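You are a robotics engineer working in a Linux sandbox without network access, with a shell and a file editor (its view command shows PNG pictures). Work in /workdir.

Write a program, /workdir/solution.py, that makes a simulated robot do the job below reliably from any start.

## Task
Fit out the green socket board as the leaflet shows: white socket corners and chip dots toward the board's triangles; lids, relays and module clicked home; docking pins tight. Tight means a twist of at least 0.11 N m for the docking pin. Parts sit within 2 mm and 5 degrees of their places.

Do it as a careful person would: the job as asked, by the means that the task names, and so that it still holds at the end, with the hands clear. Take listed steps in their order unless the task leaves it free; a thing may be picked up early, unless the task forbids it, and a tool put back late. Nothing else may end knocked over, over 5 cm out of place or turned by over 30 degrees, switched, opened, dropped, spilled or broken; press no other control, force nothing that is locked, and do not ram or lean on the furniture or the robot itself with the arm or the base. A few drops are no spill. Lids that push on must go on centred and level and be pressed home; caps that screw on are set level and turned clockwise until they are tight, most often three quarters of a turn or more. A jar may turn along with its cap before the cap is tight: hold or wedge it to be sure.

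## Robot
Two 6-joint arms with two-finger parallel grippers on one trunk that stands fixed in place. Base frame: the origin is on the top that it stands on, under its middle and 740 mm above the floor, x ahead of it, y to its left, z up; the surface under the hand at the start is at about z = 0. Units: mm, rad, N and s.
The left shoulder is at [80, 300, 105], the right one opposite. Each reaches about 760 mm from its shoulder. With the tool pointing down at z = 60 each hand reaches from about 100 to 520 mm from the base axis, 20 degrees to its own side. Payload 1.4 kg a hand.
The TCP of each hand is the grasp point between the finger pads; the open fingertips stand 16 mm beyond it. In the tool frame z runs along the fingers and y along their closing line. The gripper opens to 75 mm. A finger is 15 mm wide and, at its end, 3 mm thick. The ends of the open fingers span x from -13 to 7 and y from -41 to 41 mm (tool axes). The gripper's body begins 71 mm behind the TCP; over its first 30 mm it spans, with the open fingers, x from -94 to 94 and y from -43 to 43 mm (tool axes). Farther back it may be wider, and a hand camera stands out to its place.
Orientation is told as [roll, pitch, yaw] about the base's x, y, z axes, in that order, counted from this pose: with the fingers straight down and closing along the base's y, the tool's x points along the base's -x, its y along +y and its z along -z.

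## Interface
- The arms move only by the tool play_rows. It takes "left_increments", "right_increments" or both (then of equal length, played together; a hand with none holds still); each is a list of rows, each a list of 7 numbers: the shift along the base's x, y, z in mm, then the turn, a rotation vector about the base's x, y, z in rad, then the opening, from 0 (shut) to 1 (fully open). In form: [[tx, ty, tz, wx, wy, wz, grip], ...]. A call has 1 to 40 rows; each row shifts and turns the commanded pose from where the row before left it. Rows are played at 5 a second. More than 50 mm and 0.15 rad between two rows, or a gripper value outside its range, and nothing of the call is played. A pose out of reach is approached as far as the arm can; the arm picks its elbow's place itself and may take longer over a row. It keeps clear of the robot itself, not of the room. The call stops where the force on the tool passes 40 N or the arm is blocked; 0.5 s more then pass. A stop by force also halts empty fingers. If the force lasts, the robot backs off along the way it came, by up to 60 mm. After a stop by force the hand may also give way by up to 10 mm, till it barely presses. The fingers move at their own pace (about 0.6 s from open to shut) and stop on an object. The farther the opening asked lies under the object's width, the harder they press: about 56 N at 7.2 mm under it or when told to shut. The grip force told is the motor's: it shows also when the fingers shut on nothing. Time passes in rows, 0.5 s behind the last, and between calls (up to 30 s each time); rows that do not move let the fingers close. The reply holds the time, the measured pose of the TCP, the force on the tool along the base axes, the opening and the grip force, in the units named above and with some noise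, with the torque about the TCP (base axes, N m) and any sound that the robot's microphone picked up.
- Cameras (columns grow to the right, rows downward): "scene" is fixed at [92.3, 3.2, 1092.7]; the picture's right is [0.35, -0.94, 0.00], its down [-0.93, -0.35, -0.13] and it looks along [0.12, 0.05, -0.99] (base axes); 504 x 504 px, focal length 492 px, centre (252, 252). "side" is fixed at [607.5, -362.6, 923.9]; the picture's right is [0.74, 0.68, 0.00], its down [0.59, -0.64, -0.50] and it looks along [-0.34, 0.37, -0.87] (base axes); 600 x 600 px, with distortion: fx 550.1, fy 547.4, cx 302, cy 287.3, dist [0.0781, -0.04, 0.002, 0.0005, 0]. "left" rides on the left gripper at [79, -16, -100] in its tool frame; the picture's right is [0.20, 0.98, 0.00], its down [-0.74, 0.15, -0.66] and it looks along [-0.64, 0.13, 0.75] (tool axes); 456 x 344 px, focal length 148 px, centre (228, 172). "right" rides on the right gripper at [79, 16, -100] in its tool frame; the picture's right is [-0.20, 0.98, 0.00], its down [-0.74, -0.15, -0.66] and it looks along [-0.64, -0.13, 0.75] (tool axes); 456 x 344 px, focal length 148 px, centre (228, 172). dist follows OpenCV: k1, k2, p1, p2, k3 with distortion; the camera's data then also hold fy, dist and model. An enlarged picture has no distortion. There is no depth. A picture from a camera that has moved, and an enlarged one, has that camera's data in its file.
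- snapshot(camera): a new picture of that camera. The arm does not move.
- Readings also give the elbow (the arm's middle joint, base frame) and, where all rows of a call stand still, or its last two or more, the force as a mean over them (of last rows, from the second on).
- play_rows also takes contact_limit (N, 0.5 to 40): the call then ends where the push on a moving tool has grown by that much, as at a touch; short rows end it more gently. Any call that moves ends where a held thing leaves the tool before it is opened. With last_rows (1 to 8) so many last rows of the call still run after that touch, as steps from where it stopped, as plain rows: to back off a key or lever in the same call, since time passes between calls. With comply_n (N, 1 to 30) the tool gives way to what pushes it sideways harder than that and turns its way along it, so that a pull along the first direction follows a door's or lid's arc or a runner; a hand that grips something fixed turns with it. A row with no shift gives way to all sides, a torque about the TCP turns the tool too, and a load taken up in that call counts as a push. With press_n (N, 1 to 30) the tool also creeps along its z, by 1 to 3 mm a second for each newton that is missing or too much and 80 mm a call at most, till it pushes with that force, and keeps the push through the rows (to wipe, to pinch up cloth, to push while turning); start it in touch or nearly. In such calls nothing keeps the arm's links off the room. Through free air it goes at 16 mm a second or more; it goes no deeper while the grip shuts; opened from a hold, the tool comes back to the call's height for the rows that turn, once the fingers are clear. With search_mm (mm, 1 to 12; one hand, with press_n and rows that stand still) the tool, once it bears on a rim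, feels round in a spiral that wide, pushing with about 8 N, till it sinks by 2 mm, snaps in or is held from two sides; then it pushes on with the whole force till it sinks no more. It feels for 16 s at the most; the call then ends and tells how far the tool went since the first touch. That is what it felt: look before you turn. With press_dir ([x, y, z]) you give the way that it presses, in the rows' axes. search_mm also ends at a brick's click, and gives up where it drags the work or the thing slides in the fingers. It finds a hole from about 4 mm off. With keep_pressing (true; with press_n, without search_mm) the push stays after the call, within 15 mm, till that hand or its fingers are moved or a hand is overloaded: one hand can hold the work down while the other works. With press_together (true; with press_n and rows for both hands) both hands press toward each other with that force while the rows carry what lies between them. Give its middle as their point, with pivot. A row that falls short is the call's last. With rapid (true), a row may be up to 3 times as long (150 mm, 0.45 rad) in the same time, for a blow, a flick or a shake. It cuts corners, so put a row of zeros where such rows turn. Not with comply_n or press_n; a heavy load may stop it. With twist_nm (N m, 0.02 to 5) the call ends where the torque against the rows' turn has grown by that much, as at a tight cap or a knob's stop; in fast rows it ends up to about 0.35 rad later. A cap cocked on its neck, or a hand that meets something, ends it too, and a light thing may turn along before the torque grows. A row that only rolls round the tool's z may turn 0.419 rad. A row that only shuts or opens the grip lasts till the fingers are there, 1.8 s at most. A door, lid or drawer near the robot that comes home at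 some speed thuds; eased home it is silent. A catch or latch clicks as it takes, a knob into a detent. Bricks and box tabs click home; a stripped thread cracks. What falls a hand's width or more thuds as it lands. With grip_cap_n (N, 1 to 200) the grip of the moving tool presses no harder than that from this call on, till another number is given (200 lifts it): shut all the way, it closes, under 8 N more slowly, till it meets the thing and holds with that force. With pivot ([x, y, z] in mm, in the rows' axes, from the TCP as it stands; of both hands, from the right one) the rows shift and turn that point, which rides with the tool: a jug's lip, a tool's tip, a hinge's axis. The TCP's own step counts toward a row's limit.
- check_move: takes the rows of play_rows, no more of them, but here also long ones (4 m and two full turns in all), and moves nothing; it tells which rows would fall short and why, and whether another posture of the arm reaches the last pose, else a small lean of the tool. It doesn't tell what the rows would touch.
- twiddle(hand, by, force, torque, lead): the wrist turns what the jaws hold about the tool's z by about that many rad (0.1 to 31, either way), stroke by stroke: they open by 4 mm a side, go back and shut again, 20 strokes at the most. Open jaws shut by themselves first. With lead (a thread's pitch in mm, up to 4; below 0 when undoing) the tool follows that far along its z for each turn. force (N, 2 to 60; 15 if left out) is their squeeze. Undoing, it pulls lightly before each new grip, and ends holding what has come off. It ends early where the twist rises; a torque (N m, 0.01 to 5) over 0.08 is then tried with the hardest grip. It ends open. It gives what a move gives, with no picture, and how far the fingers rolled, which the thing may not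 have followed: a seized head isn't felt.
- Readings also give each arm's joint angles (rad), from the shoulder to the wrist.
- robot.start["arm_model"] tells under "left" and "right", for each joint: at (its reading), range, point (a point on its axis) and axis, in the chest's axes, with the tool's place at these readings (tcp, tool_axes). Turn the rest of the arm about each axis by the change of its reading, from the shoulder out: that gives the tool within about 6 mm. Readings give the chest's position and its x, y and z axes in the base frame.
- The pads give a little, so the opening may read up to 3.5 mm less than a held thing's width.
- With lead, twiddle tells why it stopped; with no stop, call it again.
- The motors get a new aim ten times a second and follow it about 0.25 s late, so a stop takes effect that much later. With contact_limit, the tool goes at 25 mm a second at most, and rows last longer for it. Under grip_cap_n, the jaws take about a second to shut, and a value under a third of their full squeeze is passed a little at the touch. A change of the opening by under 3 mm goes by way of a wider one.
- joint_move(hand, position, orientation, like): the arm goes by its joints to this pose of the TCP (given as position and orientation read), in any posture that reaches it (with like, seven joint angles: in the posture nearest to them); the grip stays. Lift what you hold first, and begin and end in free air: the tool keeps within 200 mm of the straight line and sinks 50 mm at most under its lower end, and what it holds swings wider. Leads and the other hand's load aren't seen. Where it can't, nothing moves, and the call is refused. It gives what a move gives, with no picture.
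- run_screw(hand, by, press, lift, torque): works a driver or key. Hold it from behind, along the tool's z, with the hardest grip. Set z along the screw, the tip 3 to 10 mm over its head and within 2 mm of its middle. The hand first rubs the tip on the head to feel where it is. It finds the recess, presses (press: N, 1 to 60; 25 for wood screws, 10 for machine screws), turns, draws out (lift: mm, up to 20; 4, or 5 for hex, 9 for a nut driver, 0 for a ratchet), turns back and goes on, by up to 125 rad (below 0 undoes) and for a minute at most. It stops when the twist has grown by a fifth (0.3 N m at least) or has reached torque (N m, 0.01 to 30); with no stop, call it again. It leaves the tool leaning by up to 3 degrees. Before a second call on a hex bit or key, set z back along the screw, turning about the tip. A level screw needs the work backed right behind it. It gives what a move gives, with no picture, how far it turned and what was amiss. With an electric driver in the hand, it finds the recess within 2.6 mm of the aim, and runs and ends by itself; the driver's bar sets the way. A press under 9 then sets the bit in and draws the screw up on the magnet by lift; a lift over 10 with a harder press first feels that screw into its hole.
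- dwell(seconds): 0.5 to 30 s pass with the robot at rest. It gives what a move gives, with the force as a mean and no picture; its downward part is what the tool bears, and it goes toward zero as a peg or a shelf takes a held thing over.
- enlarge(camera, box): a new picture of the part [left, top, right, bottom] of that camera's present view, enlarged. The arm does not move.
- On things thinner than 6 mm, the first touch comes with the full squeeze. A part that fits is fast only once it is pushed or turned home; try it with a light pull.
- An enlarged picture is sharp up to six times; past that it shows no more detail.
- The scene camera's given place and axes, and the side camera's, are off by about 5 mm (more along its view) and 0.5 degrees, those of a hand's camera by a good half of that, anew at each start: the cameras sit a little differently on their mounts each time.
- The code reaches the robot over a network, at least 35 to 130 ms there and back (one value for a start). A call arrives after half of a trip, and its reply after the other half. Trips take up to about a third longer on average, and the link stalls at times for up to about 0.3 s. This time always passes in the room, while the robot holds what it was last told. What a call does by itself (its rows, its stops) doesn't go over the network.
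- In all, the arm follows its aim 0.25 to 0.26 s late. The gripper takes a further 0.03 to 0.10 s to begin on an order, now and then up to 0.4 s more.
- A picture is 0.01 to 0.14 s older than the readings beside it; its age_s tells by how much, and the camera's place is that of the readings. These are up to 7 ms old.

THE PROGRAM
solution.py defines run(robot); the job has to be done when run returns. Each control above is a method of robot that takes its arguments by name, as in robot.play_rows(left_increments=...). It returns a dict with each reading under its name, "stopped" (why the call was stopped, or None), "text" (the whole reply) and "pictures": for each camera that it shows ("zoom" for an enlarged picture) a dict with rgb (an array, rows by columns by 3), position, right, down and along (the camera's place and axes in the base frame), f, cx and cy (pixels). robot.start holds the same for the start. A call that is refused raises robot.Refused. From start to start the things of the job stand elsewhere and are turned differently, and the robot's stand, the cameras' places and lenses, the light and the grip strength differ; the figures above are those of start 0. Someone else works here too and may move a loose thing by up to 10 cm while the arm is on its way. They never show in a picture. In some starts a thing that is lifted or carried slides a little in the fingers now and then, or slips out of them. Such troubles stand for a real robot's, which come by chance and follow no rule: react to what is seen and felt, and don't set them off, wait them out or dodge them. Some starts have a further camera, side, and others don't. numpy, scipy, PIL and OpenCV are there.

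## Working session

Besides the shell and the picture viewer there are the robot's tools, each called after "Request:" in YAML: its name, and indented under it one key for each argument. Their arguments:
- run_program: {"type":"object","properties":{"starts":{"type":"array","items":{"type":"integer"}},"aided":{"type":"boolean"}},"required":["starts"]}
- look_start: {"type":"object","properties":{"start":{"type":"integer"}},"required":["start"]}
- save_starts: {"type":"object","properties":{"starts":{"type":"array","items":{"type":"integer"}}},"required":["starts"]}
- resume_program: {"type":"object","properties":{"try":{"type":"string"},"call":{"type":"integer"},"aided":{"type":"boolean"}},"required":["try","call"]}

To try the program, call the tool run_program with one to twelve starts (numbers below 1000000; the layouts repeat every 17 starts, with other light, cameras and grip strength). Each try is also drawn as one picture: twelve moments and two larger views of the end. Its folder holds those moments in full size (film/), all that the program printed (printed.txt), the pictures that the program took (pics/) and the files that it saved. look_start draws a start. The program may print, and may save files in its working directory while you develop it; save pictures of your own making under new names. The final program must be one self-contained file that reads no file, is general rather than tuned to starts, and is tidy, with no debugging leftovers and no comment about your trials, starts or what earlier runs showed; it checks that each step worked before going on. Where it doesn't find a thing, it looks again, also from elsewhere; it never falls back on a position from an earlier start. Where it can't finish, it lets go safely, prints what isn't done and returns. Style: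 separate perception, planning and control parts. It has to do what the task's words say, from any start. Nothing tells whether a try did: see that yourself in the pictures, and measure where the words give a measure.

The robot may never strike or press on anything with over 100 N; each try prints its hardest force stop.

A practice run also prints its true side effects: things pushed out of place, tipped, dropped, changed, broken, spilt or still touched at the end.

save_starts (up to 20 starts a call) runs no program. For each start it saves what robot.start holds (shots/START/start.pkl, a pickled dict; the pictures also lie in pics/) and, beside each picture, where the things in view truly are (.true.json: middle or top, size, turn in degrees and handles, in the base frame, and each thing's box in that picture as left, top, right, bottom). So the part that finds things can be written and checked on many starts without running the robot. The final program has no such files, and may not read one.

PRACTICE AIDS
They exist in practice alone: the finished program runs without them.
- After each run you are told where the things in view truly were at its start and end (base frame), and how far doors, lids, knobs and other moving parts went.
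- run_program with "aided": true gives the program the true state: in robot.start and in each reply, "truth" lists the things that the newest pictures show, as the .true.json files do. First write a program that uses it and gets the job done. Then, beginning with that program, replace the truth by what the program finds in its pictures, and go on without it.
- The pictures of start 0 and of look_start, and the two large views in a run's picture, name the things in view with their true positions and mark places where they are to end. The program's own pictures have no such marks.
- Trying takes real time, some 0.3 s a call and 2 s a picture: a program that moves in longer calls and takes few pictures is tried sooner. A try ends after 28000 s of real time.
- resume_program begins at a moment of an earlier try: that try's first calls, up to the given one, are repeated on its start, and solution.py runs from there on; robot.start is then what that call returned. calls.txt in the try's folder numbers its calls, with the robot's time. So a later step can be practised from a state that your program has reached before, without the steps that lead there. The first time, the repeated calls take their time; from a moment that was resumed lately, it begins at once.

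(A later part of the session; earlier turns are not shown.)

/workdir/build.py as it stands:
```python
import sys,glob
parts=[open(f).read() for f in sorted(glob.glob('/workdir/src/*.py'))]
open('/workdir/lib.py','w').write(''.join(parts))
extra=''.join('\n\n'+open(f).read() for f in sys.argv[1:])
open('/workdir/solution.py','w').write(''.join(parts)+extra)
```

```bash
cd /workdir && cat cfg.py && wc -l src/*.py && cat exp/dbg.py | head -120
```

```text
def _hook(job):
    prep=job.prepare
    def p():
        prep()
        if any(q.kind is MODULE and math.dist(q.middle[:2],(248,-419))<25 for q in job.bench.parts) and abs(job.bench.board[1,3]+80)<20:
            job.leaflet=[job.leaflet[6]]; CFG['cap']=900
    job.prepare=p
CFG={'hook':_hook,'cap':1700}
    11 src/00_head.py
   144 src/10_geometry.py
    76 src/20_camera.py
   152 src/25_shapes.py
   140 src/30_fit.py
   208 src/35_models.py
   146 src/38_bench.py
    52 src/40_arm_model.py
   167 src/45_table.py
   154 src/47_parts.py
   102 src/50_closeups.py
    75 src/60_clearance.py
   137 src/62_routes.py
   102 src/64_grasps.py
   316 src/66_planner.py
   203 src/70_arm.py
   137 src/72_hands.py
   189 src/74_survey.py
    46 src/75_eyes.py
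   259 src/76_skills.py
    95 src/78_screwing.py
   171 src/80_job.py
  3082 total
# ---- dev trace (appended by build.py) ----
import time,os,sys,pickle,traceback,functools
from PIL import Image
_T=open('trace.txt','w',buffering=1); NC=[0]; T0=time.time(); DEPTH=[0]; JOB=[None]
def tr(*a): _T.write(f'{NC[0]:4d} '+' '*DEPTH[0]+' '.join(map(str,a))+'\n')
def f1(x,n=1): return '['+' '.join(f'{v:.{n}f}' for v in np.ravel(x))+']'
def dd(a,b): s,r=difference(a,b); return f1(s,1)+f1(r/DEG,1)
_print=print
def print(*a): tr('PRINT',*a); _print(NC[0],*a)
class Cap(Exception): pass
_call=Link.call; LOOK=[None,[]]
def flush():
    if LOOK[0] is not None and LOOK[1]:
        view,cam,n=LOOK[0]; im=cv2.resize(view.rgb,None,fx=1.5,fy=1.5,interpolation=cv2.INTER_CUBIC)
        for k,(tag,shape,place,scr) in enumerate(LOOK[1]):
            o=Outline(view,cam,shape,place,scr)
            for u in np.round((o.pixels+.5)*1.5-.5).astype(int): im[max(0,u[1]):u[1]+2,max(0,u[0]):u[0]+1]=[(255,0,255),(255,255,0),(0,255,255)][k%3]
        Image.fromarray(im).save(f'o{n:04d}_{LOOK[1][0][0]}.jpg',quality=82)
    LOOK[0]=None; LOOK[1]=[]
def call(self,control,**a):
    NC[0]+=1
    if NC[0]>CFG.get('cap',4000): tr('CAP'); raise Cap()
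    r=_call(self,control,**a)
    if control=='play_rows':
        x={k:v for k,v in r.items() if not k.startswith(('left_','right_','chest','stops so','stopped in')) and 'joints allow' not in k and k not in('t','stopped','text','pictures','truth')}
        if r['stopped'] or x: tr('  !!',r['stopped'] or '',x or '')
    return r
Link.call=call
_look=Arm.look
def look(self,*a):
    flush(); v,c=_look(self,*a); LOOK[0]=(v,c,NC[0]); return v,c
Arm.look=look
def _fit(name,shape,scr,guess):
    f=globals()[name]
    @functools.wraps(f)
    def g(*a,**k):
        r=f(*a,**k)
        if r is not None and LOOK[0] is not None and sys._getframe(1).f_code.co_name not in('fit_resting','fit_held','fit_board','find_slab','recognise','<genexpr>'):
            LOOK[1].append((name[-5:].strip('_'),shape(a),r.pose,scr(a))); tr(f'  {name} {r.support:.2f} len {r.length:.0f}',dd(guess(a),r.pose) if guess else nearest_axis(r.pose[2,:3]))
        return r
    globals()[name]=g
_fit('fit_resting',lambda a:a[0].shape,lambda a:a[4],lambda a:a[1])
_fit('recognise',lambda a:a[0].shape,lambda a:a[4],None)
_fit('track_held',lambda a:a[0].shape,lambda a:a[5],lambda a:a[2]@a[1])
_fit('fit_seated',lambda a:a[0].shape,lambda a:a[4],lambda a:a[1])
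_fit('fit_board',lambda a:BOARD_SHAPE,lambda a:a[3],lambda a:a[0])
_fit('search_shape',lambda a:a[0],lambda a:a[6] if len(a)>6 else [],lambda a:a[1])
def show(x):
    if isinstance(x,Access): return f'Acc({x.side} w{x.grasp.width} gap{(x.opening-x.grasp.width)/2:.0f} lean{math.degrees(math.acos(min(1,-x.tool[2,2]))):.0f} at{f1(x.place[:3,3],0)} c{x.cost:.1f}{" mounts"*x.mounts})'
    if isinstance(x,Handover): return f'Handover(w{x.grasp.width} c{x.cost:.1f})'
    if isinstance(x,Part): return f'{x.kind.name}{f1(x.middle,0)}{"" if x.up==UP else x.up}'
    if isinstance(x,(Seat,Kind)): return x.name
    if isinstance(x,Arm): return x.side
    if isinstance(x,Step): return f'{x.seats[0].kind.name} tries {x.tries} failed {len(x.failed)}'
    if isinstance(x,(list,tuple)): return '('+', '.join(map(show,x))+')'
    if isinstance(x,np.ndarray): return f1(x[:3,3] if x.shape==(4,4) else x) if x.size<=16 else f'{len(x)} pts'
    if isinstance(x,float): return f'{x:.2f}'
    return str(x) if isinstance(x,(bool,int,str,type(None),np.bool_)) else ''
def watch(cls,*names,after=None,quiet=False):
    for name in names:
        def make(f,name):
            def g(self,*a,**k):
                t=time.process_time()
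                if not quiet: tr(name,*map(show,a)); DEPTH[0]+=1
                try: r=f(self,*a,**k)
                except Setback as e: tr('SETBACK',e); raise
                finally: DEPTH[0]-=not quiet
                t=time.process_time()-t
                if quiet or after or (r is not None and show(r)) or t>8: tr('=',name,show(r),after(self,a,r) if after else '',f'cpu {t:.0f}s' if t>3 else '')
                return r
            return g
        setattr(cls,name,make(getattr(cls,name),name))
def force(arm): return f'F{f1(arm.reading("contact_force"),0)} w{arm.width}'
watch(Job,'choose','attempt','drag_out'); watch(Handling,'drag','pick','set_down','hand_over'); watch(Mounting,'mount','_insert'); watch(Survey,'_look_at')
watch(Mounting,'_measure',quiet=True,after=lambda s,a,r:'OFF '+dd(r,a[0].held_pose)+' '+force(a[0]))
watch(Mounting,'_click_home','_slide_home','_comes_free',quiet=True,after=lambda s,a,r:f're {a[0].range_error:.1f} '+force(a[0]))
watch(Arm,'press',quiet=True,after=lambda s,a,r:force(s))
_pd=Arm.pushing_down
def pd(self,f):
    if f<5: tr('pushing',f1(self.pose[:3,3]),force(self))
    return _pd(self,f)
Arm.pushing_down=pd
_lv=Handling.leave
def lv(arm,access):
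    if sys._getframe(1).f_code.co_name=='drag': tr('dragged',f1(arm.pose[:3,3]),force(arm)); arm.link.call('snapshot',camera=arm.side)
    return _lv(arm,access)
Handling.leave=staticmethod(lv)
_lg=Arm.let_go
def let_go(self,o):
    f=sys._getframe(1)
    if f.f_code.co_name=='_release': tr('RELEASE',force(self))
    return _lg(self,o)
Arm.let_go=let_go
_al=Hands.allows
def allows(self,tools,*a):
    n=NC[0]; r=_al(self,tools,*a)
    if NC[0]>n: tr('allowed' if r else 'refused',{s:f1(p[-1][:3,3],0) for s,p in tools.items()},*map(show,a))
    return r
Hands.allows=allows
watch(Arm,'take',quiet=True,after=lambda s,a,r:force(s))
watch(Screwing,'_approach'); watch(Survey,'reconsider'); watch(Mounting,'_stays'); watch(Screwing,'stroke',quiet=True,after=lambda s,a,r:f'tq {a[0].reading("wrist_torque")[2]} '+force(a[0])); watch(Screwing,'_sight',quiet=True)
_det=Mover._detours
def det(self,*a): tr('DETOURS'); return _det(self,*a)
Mover._detours=det
def drawmap(t,bench,name):
    im=(np.exp(t.logarithms)).clip(0,255).astype(np.uint8).copy(); im[~t.seen]=im[~t.seen]//3+np.array([50,0,50],np.uint8)
    for bodies,c in ((bench.bodies(strangers=False),(255,255,0)),(bench.strangers,(255,0,255))):
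        for solid,f,g in bodies:
            P=transform(f,solid.corners); P=P[P[:,2]<P[:,2].min()+1] if c[1]==0 else P
            cv2.polylines(im,[cv2.convexHull(np.round(t.cells(P)[:,::-1]).astype(np.int32))],True,c,1)
    Image.fromarray(im[::-1,::-1]).save(name,quality=85)
_discover=discover
def discover(finders,bench):
    n=len(bench.parts); r=_discover(finders,bench)
    if len(bench.parts)>n: tr('found',*map(show,bench.parts[n:]),'| missing',[k.name for k in KINDS if bench.missing(k)>0],'spare',len(r))
    elif any(bench.missing(k)>0 for k in KINDS): tr('missing',[k.name for k in KINDS if bench.missing(k)>0])
    for k,F in enumerate(finders): drawmap(F.table,bench,f'm{NC[0]:04d}_{k}.jpg')
    return r
_still=PartFinder.still_there
def still(self,p):
```

```bash
cd /workdir && cat src/80_job.py src/76_skills.py
```

```text
# ======================================================================
# The job
# ======================================================================

class Impasse(Setback):
    """As things lie, there is no way to go on with a step."""


@dataclass
class Step:
    """One step of the leaflet, and how it has gone so far."""
    seats: list
    tries: int = 14
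    failed: list = field(default_factory=list)  # picks that came to nothing
    staged: bool = False                        # whether a part has been set down to be taken anew

    @property
    def ready(self):
        return [seat for seat in self.seats if seat.ready]

    @property
    def kind(self):
        return self.seats[0].kind


class Job:
    """Works through the leaflet. After any setback it frees the hands, looks again and plans anew."""

    ROUNDS = 3
    EASES = Ease(), Ease(1.5), Ease(1.5, False)

    def __init__(self, robot):
        self.bench = Bench()
        self.hands = Hands(Link(robot), self.bench)
        self.survey, self.handling, self.mounting = Survey(self.hands), Handling(self.hands), Mounting(self.hands)
        self.leaflet = leaflet_steps()
        self.random = np.random.default_rng(0)

    @property
    def seats(self):
        return [seat for seats in self.leaflet for seat in seats]

    def planner(self, part, seat, ease=Ease()):
        return Planner(self.bench, self.hands.models, self.hands.allows, part, seat, ease)

    def choose(self, step):
        """A loose part, a seat for it, and the pick that starts it on its way there."""
        planners = {pair: self.planner(*pair) for pair in itertools.product(self.bench.loose(step.kind), step.ready)}
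        pairs = [pair for pair in planners if planners[pair].on_seat] or planners
        costs = {pair: next((pick.cost for pick in planners[pair].straight_picks(step.failed)), 20.0) for pair in pairs}

        def total(pair):
            return costs[pair] * 1.01 + sum(cost for other, cost in costs.items() if not set(other) & set(pair))

        for may_stage, ease in itertools.product([False] * step.staged + [True], self.EASES):
            for part, seat in sorted(costs, key=total):
                access = self.planner(part, seat, ease).pick(step.failed, may_stage)
                if access is not None:
                    return part, seat, access
        if not step.failed:
            raise Impasse(f"no hand can get the {step.kind.name} to its seat")
        step.failed.clear()
        return self.choose(step)

    def advance(self, step):
        """Bring a part to one of the step's seats, or to a spot from which it can get there."""
        for _ in range(3):
            part, seat, access = self.choose(step)
            step.failed.append(access)
            arm = self.handling.pick(part, access)
            if arm is not None and access.mounts:
                self.mounting.mount(arm, seat, access, on_seat=True)
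            elif arm is not None:
                self.carry(arm, seat, step)
            step.failed.pop()
            if arm is not None:
                return

    def drag_out(self, step):
        """Draw a part that no hand can take where it lies into the open; tells whether there was a way to."""
        for part in self.bench.loose(step.kind):
            way = self.planner(part, step.ready[0], Ease(1.5)).drag(self.random)
            if way is not None:
                self.handling.drag(part, *way)
                return True
        return False

    def carry(self, arm, seat, step):
        while arm.part is not None:
            ways = (self.planner(arm.part, seat, ease).onward(arm.side, arm.grasp) for ease in (Ease(0.8), Ease(2.0, False)))
            way = next(filter(None, ways), None)
            if way is None:
                raise Setback(f"the {seat.kind.name} cannot get to its seat as it is held")
            if isinstance(way, Handover):
                arm = self.handling.hand_over(arm, way)
            elif way.mounts:
                self.mounting.mount(arm, seat, way)
            else:
                self.handling.set_down(arm, way)
                step.staged = True

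    def free_hands(self):
        """Set down what the hands hold, and lift them clear of the table."""
        for arm in self.hands.arms.values():
            if arm.part is None:
                arm.set_opening(max(arm.opening, arm.width + 4.5), may_stop=True)
            if arm.pose[2, 3] < 75:
                arm.nudge(EZ * min(75 - arm.pose[2, 3], 45), 8, may_stop=True)
        for arm in self.hands.arms.values():
            if arm.part is not None:
                self.hands.park(self.hands.other(arm))
                access = self.planner(arm.part, Seat("", arm.part.kind, np.eye(4)), Ease(1.0)).anywhere(arm.side, arm.grasp)
                if access is None:
                    raise Setback(f"there is no place to set the {arm.part.kind.name} down")
                self.handling.set_down(arm, access)

    def attempt(self, step):
        step.tries -= 1
        self.free_hands()
        self.survey.refresh()
        if all(seat.part is None for seat in step.ready):
            self.survey.find(step.kind)
            if not self.bench.loose(step.kind):
                step.tries = 0
                raise Setback(f"no {step.kind.name} is to be found")
            try:
                self.advance(step)
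            except Impasse:
                dragged = self.drag_out(step)
                self.survey.reconsider(step.kind)
                if not dragged:
                    step.tries -= 4
                    raise
        for seat in step.ready:
            if seat.part is not None:
                Screwing(self.hands, seat).run()

    def work(self):
        """Always take up the first step that can go on; then see that all that was mounted is still there."""
        steps = [Step(seats) for seats in self.leaflet]
        while step := next((step for step in steps if step.ready and step.tries > 0), None):
            try:
                self.attempt(step)
            except Setback as setback:
                print(f"Setback: {setback}.")
        self.free_hands()
        filled = [seat for seat in self.seats if seat.finished]
        self.survey.inspect([seat for seat in filled if all(other.under is not seat for other in filled)])

    def prepare(self):
        self.survey.find_board()
        for arm in self.hands.arms.values():
            Calibration(self.hands, arm).run()
        self.survey.first_look()

    def run(self):
        try:
            self.prepare()
            for _ in range(self.ROUNDS):
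                if not all(seat.finished for seat in self.seats):
                    self.work()
        except Setback as setback:
            print(f"Gave up: {setback}.")
        undone = [seat.name for seat in self.seats if not seat.finished]
        print("Not done: " + ", ".join(undone) + "." if undone else "The board is fitted out.")


def run(robot):
    Job(robot).run()


# ======================================================================
# Control: handling parts
# ======================================================================

class Handling:
    """Takes parts up, sets them down, drags them and passes them from hand to hand."""

    DRAG_FORCE = 8.0

    def __init__(self, hands):
        self.hands, self.bench, self.close_ups = hands, hands.bench, CloseUps(hands.bench)

    def _come_to(self, arm, part, planned):
        """Bring the hand down to a part; returns the access as the part truly lies, or None if that needs a new plan."""
        self.hands.park(self.hands.other(arm))
        arm.set_opening(planned.opening)
        self.hands.travel(arm, planned.clear)
        access = planned
        for _ in range(2):
            arm.stand()
            seen = self.close_ups.loose(arm, part, access.place)
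            if seen is None:
                self.bench.disbelieve(part)
                raise Setback(f"the {part.kind.name} is not where it was")
            access = planned.moved(nearest_alike(part.kind, seen, access.place) @ inverse(planned.place))
            if (gap(access.place, planned.place) > np.array([8, 9 * DEG])).any() or not self.hands.allows({arm.side: access.poses}):
                part.pose, part.doubt = access.place, 2.0
                self.hands.park(arm)
                return None
            if gap(arm.pose, access.clear)[0] < 0.5 * (access.opening - access.grasp.width) - 1:
                break
            arm.line(access.clear)
        arm.line(access.lifted, 8)
        arm.settle(access.lifted)
        arm.line(access.tool, 4)
        arm.settle(access.tool, tries=2)
        return access

    def pick(self, part, planned):
        """Take a part, and lift it unless it may be latched; returns the arm, or None if it lies otherwise than planned."""
        arm = self.hands.arms[planned.side]
        access = self._come_to(arm, part, planned)
        if access is None:
            return None
        if gap(arm.pose, access.tool)[0] > 3 or not arm.take(part, access.place, access.grasp.width):
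            if arm.width < 2:
                self.bench.disbelieve(part)
            arm.let_go(access.opening)
            arm.line(access.clear, 6)
            raise Setback(f"the {arm.side} hand did not get hold of the {part.kind.name}")
        self.bench.parts.remove(part)
        if not access.mounts:
            arm.line(access.lifted, 4)
            arm.line(access.clear)
            arm.check_hold(known=False)
        return arm

    def drag(self, part, planned, shift):
        """Draw a part over the table, with the shut fingertips bearing on its top."""
        arm = self.hands.arms[planned.side]
        access = self._come_to(arm, part, planned)
        if access is not None:
            arm.stand(8, **arm.pushing_down(self.DRAG_FORCE))
            arm.nudge(shift, 2.5, **arm.pushing_down(self.DRAG_FORCE))
            part.pose = shifted(access.place, shift)
            self.leave(arm, access)

    def set_down(self, arm, access):
        self.hands.travel(arm, access.clear)
        with suppress(Setback):     # a part that cannot be made out has to be set down all the same
            arm.check_hold()
        tool = access.place @ inverse(arm.hold)
        arm.line(shifted(tool, EZ * 5))
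        arm.settle(shifted(tool, EZ * 5))
        arm.nudge(-EZ * (arm.pose[2, 3] - tool[2, 3] + 3.5), 2, may_stop=True)
        arm.ease()
        self.bench.add(arm.let_go(access.opening), access.place)
        self.leave(arm, access)

    @staticmethod
    def leave(arm, access):
        """Draw the open hand back from a part, the way that it came."""
        start = arm.pose
        arm.line(shifted(start, access.lifted[:3, 3] - access.tool[:3, 3]), 5)
        arm.line(shifted(start, access.clear[:3, 3] - access.tool[:3, 3]))

    def hand_over(self, giver, handover):
        """Pass the held part to the other hand; returns that arm."""
        taker, part, grasp = self.hands.other(giver), giver.part, handover.grasp
        self.hands.park(taker)
        self.hands.travel(giver, handover.place @ inverse(giver.hold))
        giver.check_hold()
        giver.settle(handover.place @ inverse(giver.hold))
        place, taker.opening = giver.held_pose, grasp.width + 2 * HANDOVER_GAP
        self.hands.travel(taker, backed(place @ grasp.tool, BACK_OFF))
        taker.stand()
        for distance in (24, 16, 0):
            view, camera = taker.look(transform(place, part.kind.middle), part.kind.radius + 15)
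            fit = search_shape(part.kind.shape, place, spread(2.5, 1 * DEG), view, camera, 8, [taker.fingers(), giver.fingers()])
            if fit.support < 0.35:
                break
            place = fit.pose
            taker.line(backed(place @ grasp.tool, distance), 4)
            taker.settle(backed(place @ grasp.tool, distance))
        if fit.support < 0.35 or not taker.take(part, place, grasp.width):
            self.draw_back(taker, grasp.width)
            raise Setback(f"the {taker.side} hand could not take over the {part.kind.name}")
        self.draw_back(giver, giver.grip_width)
        taker.check_hold(known=False)
        self.hands.park(giver)
        return taker

    @staticmethod
    def draw_back(arm, width):
        arm.let_go(width + 2 * HANDOVER_GAP)
        arm.line(backed(arm.pose, BACK_OFF), 6)


class Mounting:
    """Puts a held part into its seat, guided by close-ups that show both the part and the board."""

    AIMS = [(0, 0), (0, 0), (0, 0), (0.9, 0), (-0.9, 0), (0, 0.9), (0, -0.9)]   # along and across the line of sight
    HEIGHTS = [4.5, 3.6, 3.0, 2.6, 2.4]     # over the seat's mouth, while the part is aligned
    PRESS, SEARCH = 26.0, 8.0

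    def __init__(self, hands):
        self.hands, self.link, self.bench, self.close_ups = hands, hands.link, hands.bench, CloseUps(hands.bench)

    def _measure(self, arm, place, reach=0, known=True):
        """Update the hold, and tell where the seat truly is."""
        kind = arm.part.kind
        view, camera = arm.look((transform(arm.held_pose, kind.middle) + place[:3, 3]) / 2, kind.radius + 22)
        seen = arm.update_hold(view, camera, self.close_ups.board_screens(np.eye(4)), known)
        return self.close_ups.board(arm, view, camera, [(kind.screen, seen, 0.7)], reach) @ place

    def _height(self, arm, place):
        goal = self._measure(arm, place)
        return arm.held_pose[2, 3] - goal[2, 3]

    def _align(self, arm, place, aim):
        """Bring the part down to just over its seat's mouth; returns the pose that it is to go into."""
        along = unit(arm.sight * [1, 1, 0])
        offset = aim[0] * along + aim[1] * np.cross(EZ, along)
        for number, height in enumerate(self.HEIGHTS):
            goal = shifted(self._measure(arm, place, 0 if number else 5), offset)
            shift, spin = difference(arm.held_pose, shifted(goal, EZ * (arm.part.kind.plug + height)))
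            tilted, askew = np.hypot(*spin[:2]) > (1.6 if number else 0.6) * DEG, abs(spin[2]) > 0.7 * DEG
            if number and np.hypot(*shift[:2]) < 0.4 + 0.1 * number and not tilted and not askew:
                break
            arm.line(nudged(arm.held_pose, np.append(shift, spin * [tilted, tilted, askew])) @ inverse(arm.hold), 3)
        return goal

    @staticmethod
    def _lower(arm, goal):
        """Go straight down until the part should bear on its seat."""
        shift = goal[:3, 3] - arm.held_pose[:3, 3]
        depth = 0.7 - shift[2] - (PIN_ENTRY - 1.5 if arm.part.kind is PIN else 0)
        depths = np.linspace(0.3, depth, math.ceil(depth / 1.5) + 1)
        arm.visit([shifted(arm.pose, [*shift[:2], -z]) for z in depths], may_stop=True)

    def _click_home(self, arm, goal, place, search):
        """Tells whether the part was heard to click or, if it is a lid, seen to be pressed all the way home."""
        clicks, kind = self.link.clicks, arm.part.kind
        self._lower(arm, goal)
        if self.link.clicks > clicks:
            return True
        over_mouth = self._height(arm, place) - kind.plug
        arm.press(self.PRESS, **search)
        if self.link.clicks > clicks:
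            return True
        shift = difference(self._measure(arm, place), arm.held_pose)[0]
        if kind is LID:
            return shift[2] < 1.2 and np.hypot(*shift[:2]) < 2.5
        if shift[2] > 2.0 and abs(over_mouth) < 3:
            arm.correct_height(0.7 * over_mouth)
        return False

    def _slide_home(self, arm, goal, place, search):
        """Tells whether the part was seen to go into its seat."""
        kind = arm.part.kind
        inside = kind.plug - (0.8 if kind is PIN else 1.6 if kind is CHIP else 2.5)
        self._lower(arm, goal)
        height = self._height(arm, place)
        if height > inside and search and kind not in (PIN, CHIP):
            arm.press(self.PRESS / 2, **search)
            height = self._height(arm, place)
        if height < inside and kind is not PIN and arm.nudge(-EZ * 3, 1.5, may_stop=True):
            arm.nudge(EZ * 3, may_stop=True)
        return height < inside

    def _comes_free(self, arm, place):
        """Lift the part off its seat, unless a light pull shows that it is fast."""
        for pulls in range(1, 5):
            arm.nudge(EZ * 3.5, 2, may_stop=True)
            height = self._height(arm, place)
            if height > arm.part.kind.plug + 1:
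                return True
            if height < arm.part.kind.plug - 3.5 and (arm.load < -8 or pulls == 4):
                arm.press(self.PRESS / 2)
                return False
        return True

    def _stays(self, arm, seat, place):
        """Tells whether a part that was taken on its seat is home there; if not, lifts it free."""
        goal = self._measure(arm, place, 5, known=False)
        shift = difference(goal, arm.held_pose)[0]
        if np.hypot(*shift[:2]) < 2.5:
            if (seat.kind is PIN and shift[2] < PIN_ENTRY + 1) or (seat.clicks and self._click_home(arm, goal, place, {})):
                return True
        return not self._comes_free(arm, place)

    def _insert(self, arm, seat, place, clear):
        """Try until the part is in its seat."""
        home = self._click_home if seat.clicks else self._slide_home
        for number, aim in enumerate(self.AIMS):
            goal = self._align(arm, place, aim)
            if home(arm, goal, place, {"search_mm": self.SEARCH} if number else {}) or not self._comes_free(arm, place):
                return
        arm.line(clear)
        if seat.kind is LID:    # the chip under it may stand high
            seat.under.reopen()
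        raise Setback(f"the {seat.name} does not go in")

    def _release(self, arm, part, seat, place, access):
        self.bench.add(part, place, seat)
        arm.ease()
        arm.let_go(access.opening)
        Handling.leave(arm, access)

    def _check_seated(self, arm, part):
        arm.stand()
        fit, seen = self.close_ups.seated(arm, part, *arm.look(part.middle, part.kind.radius + 22))
        if fit.support < 0.35 or (gap(fit.pose, seen) > np.array([2.2, 4 * DEG])).any():
            part.pose = part.pose @ inverse(seen) @ fit.pose
            raise Setback(f"the {part.left_on.name} does not sit in its place")

    def mount(self, arm, seat, access, on_seat=False):
        """Bring the held part to its seat, unless it was taken there, put it in and let go of it."""
        part, clicks = arm.part, self.link.clicks
        place = nearest_alike(seat.kind, self.bench.board @ seat.place, access.place)
        if not on_seat:
            self.hands.travel(arm, access.clear)
            arm.line(access.lifted, 8)
            arm.stand()
        try:
            if not (on_seat and self._stays(arm, seat, place)):
                self._insert(arm, seat, place, access.clear)
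            if seat.kind is PIN:
                Screwing(self.hands, seat).stroke(arm, arm.pose, arm.held_pose[:3, 3], access.clear[:3, 3] - access.tool[:3, 3])
        except Setback:
            if arm.part is None or arm.held_pose[2, 3] < place[2, 3] + seat.kind.plug / 2:
                self._release(arm, part, seat, place, access)
            raise
        self._release(arm, part, seat, place, access)
        if seat.kind is not PIN and not (seat.clicks and self.link.clicks > clicks):
            self._check_seated(arm, part)
        seat.fill(part, place)
```

```bash
cd /workdir && echo "CFG={'cap':2300}" > cfg.py && python3 build.py exp/dbg.py && python3 -c "import ast;ast.parse(open('solution.py').read())"
```

```text
(no output)
```

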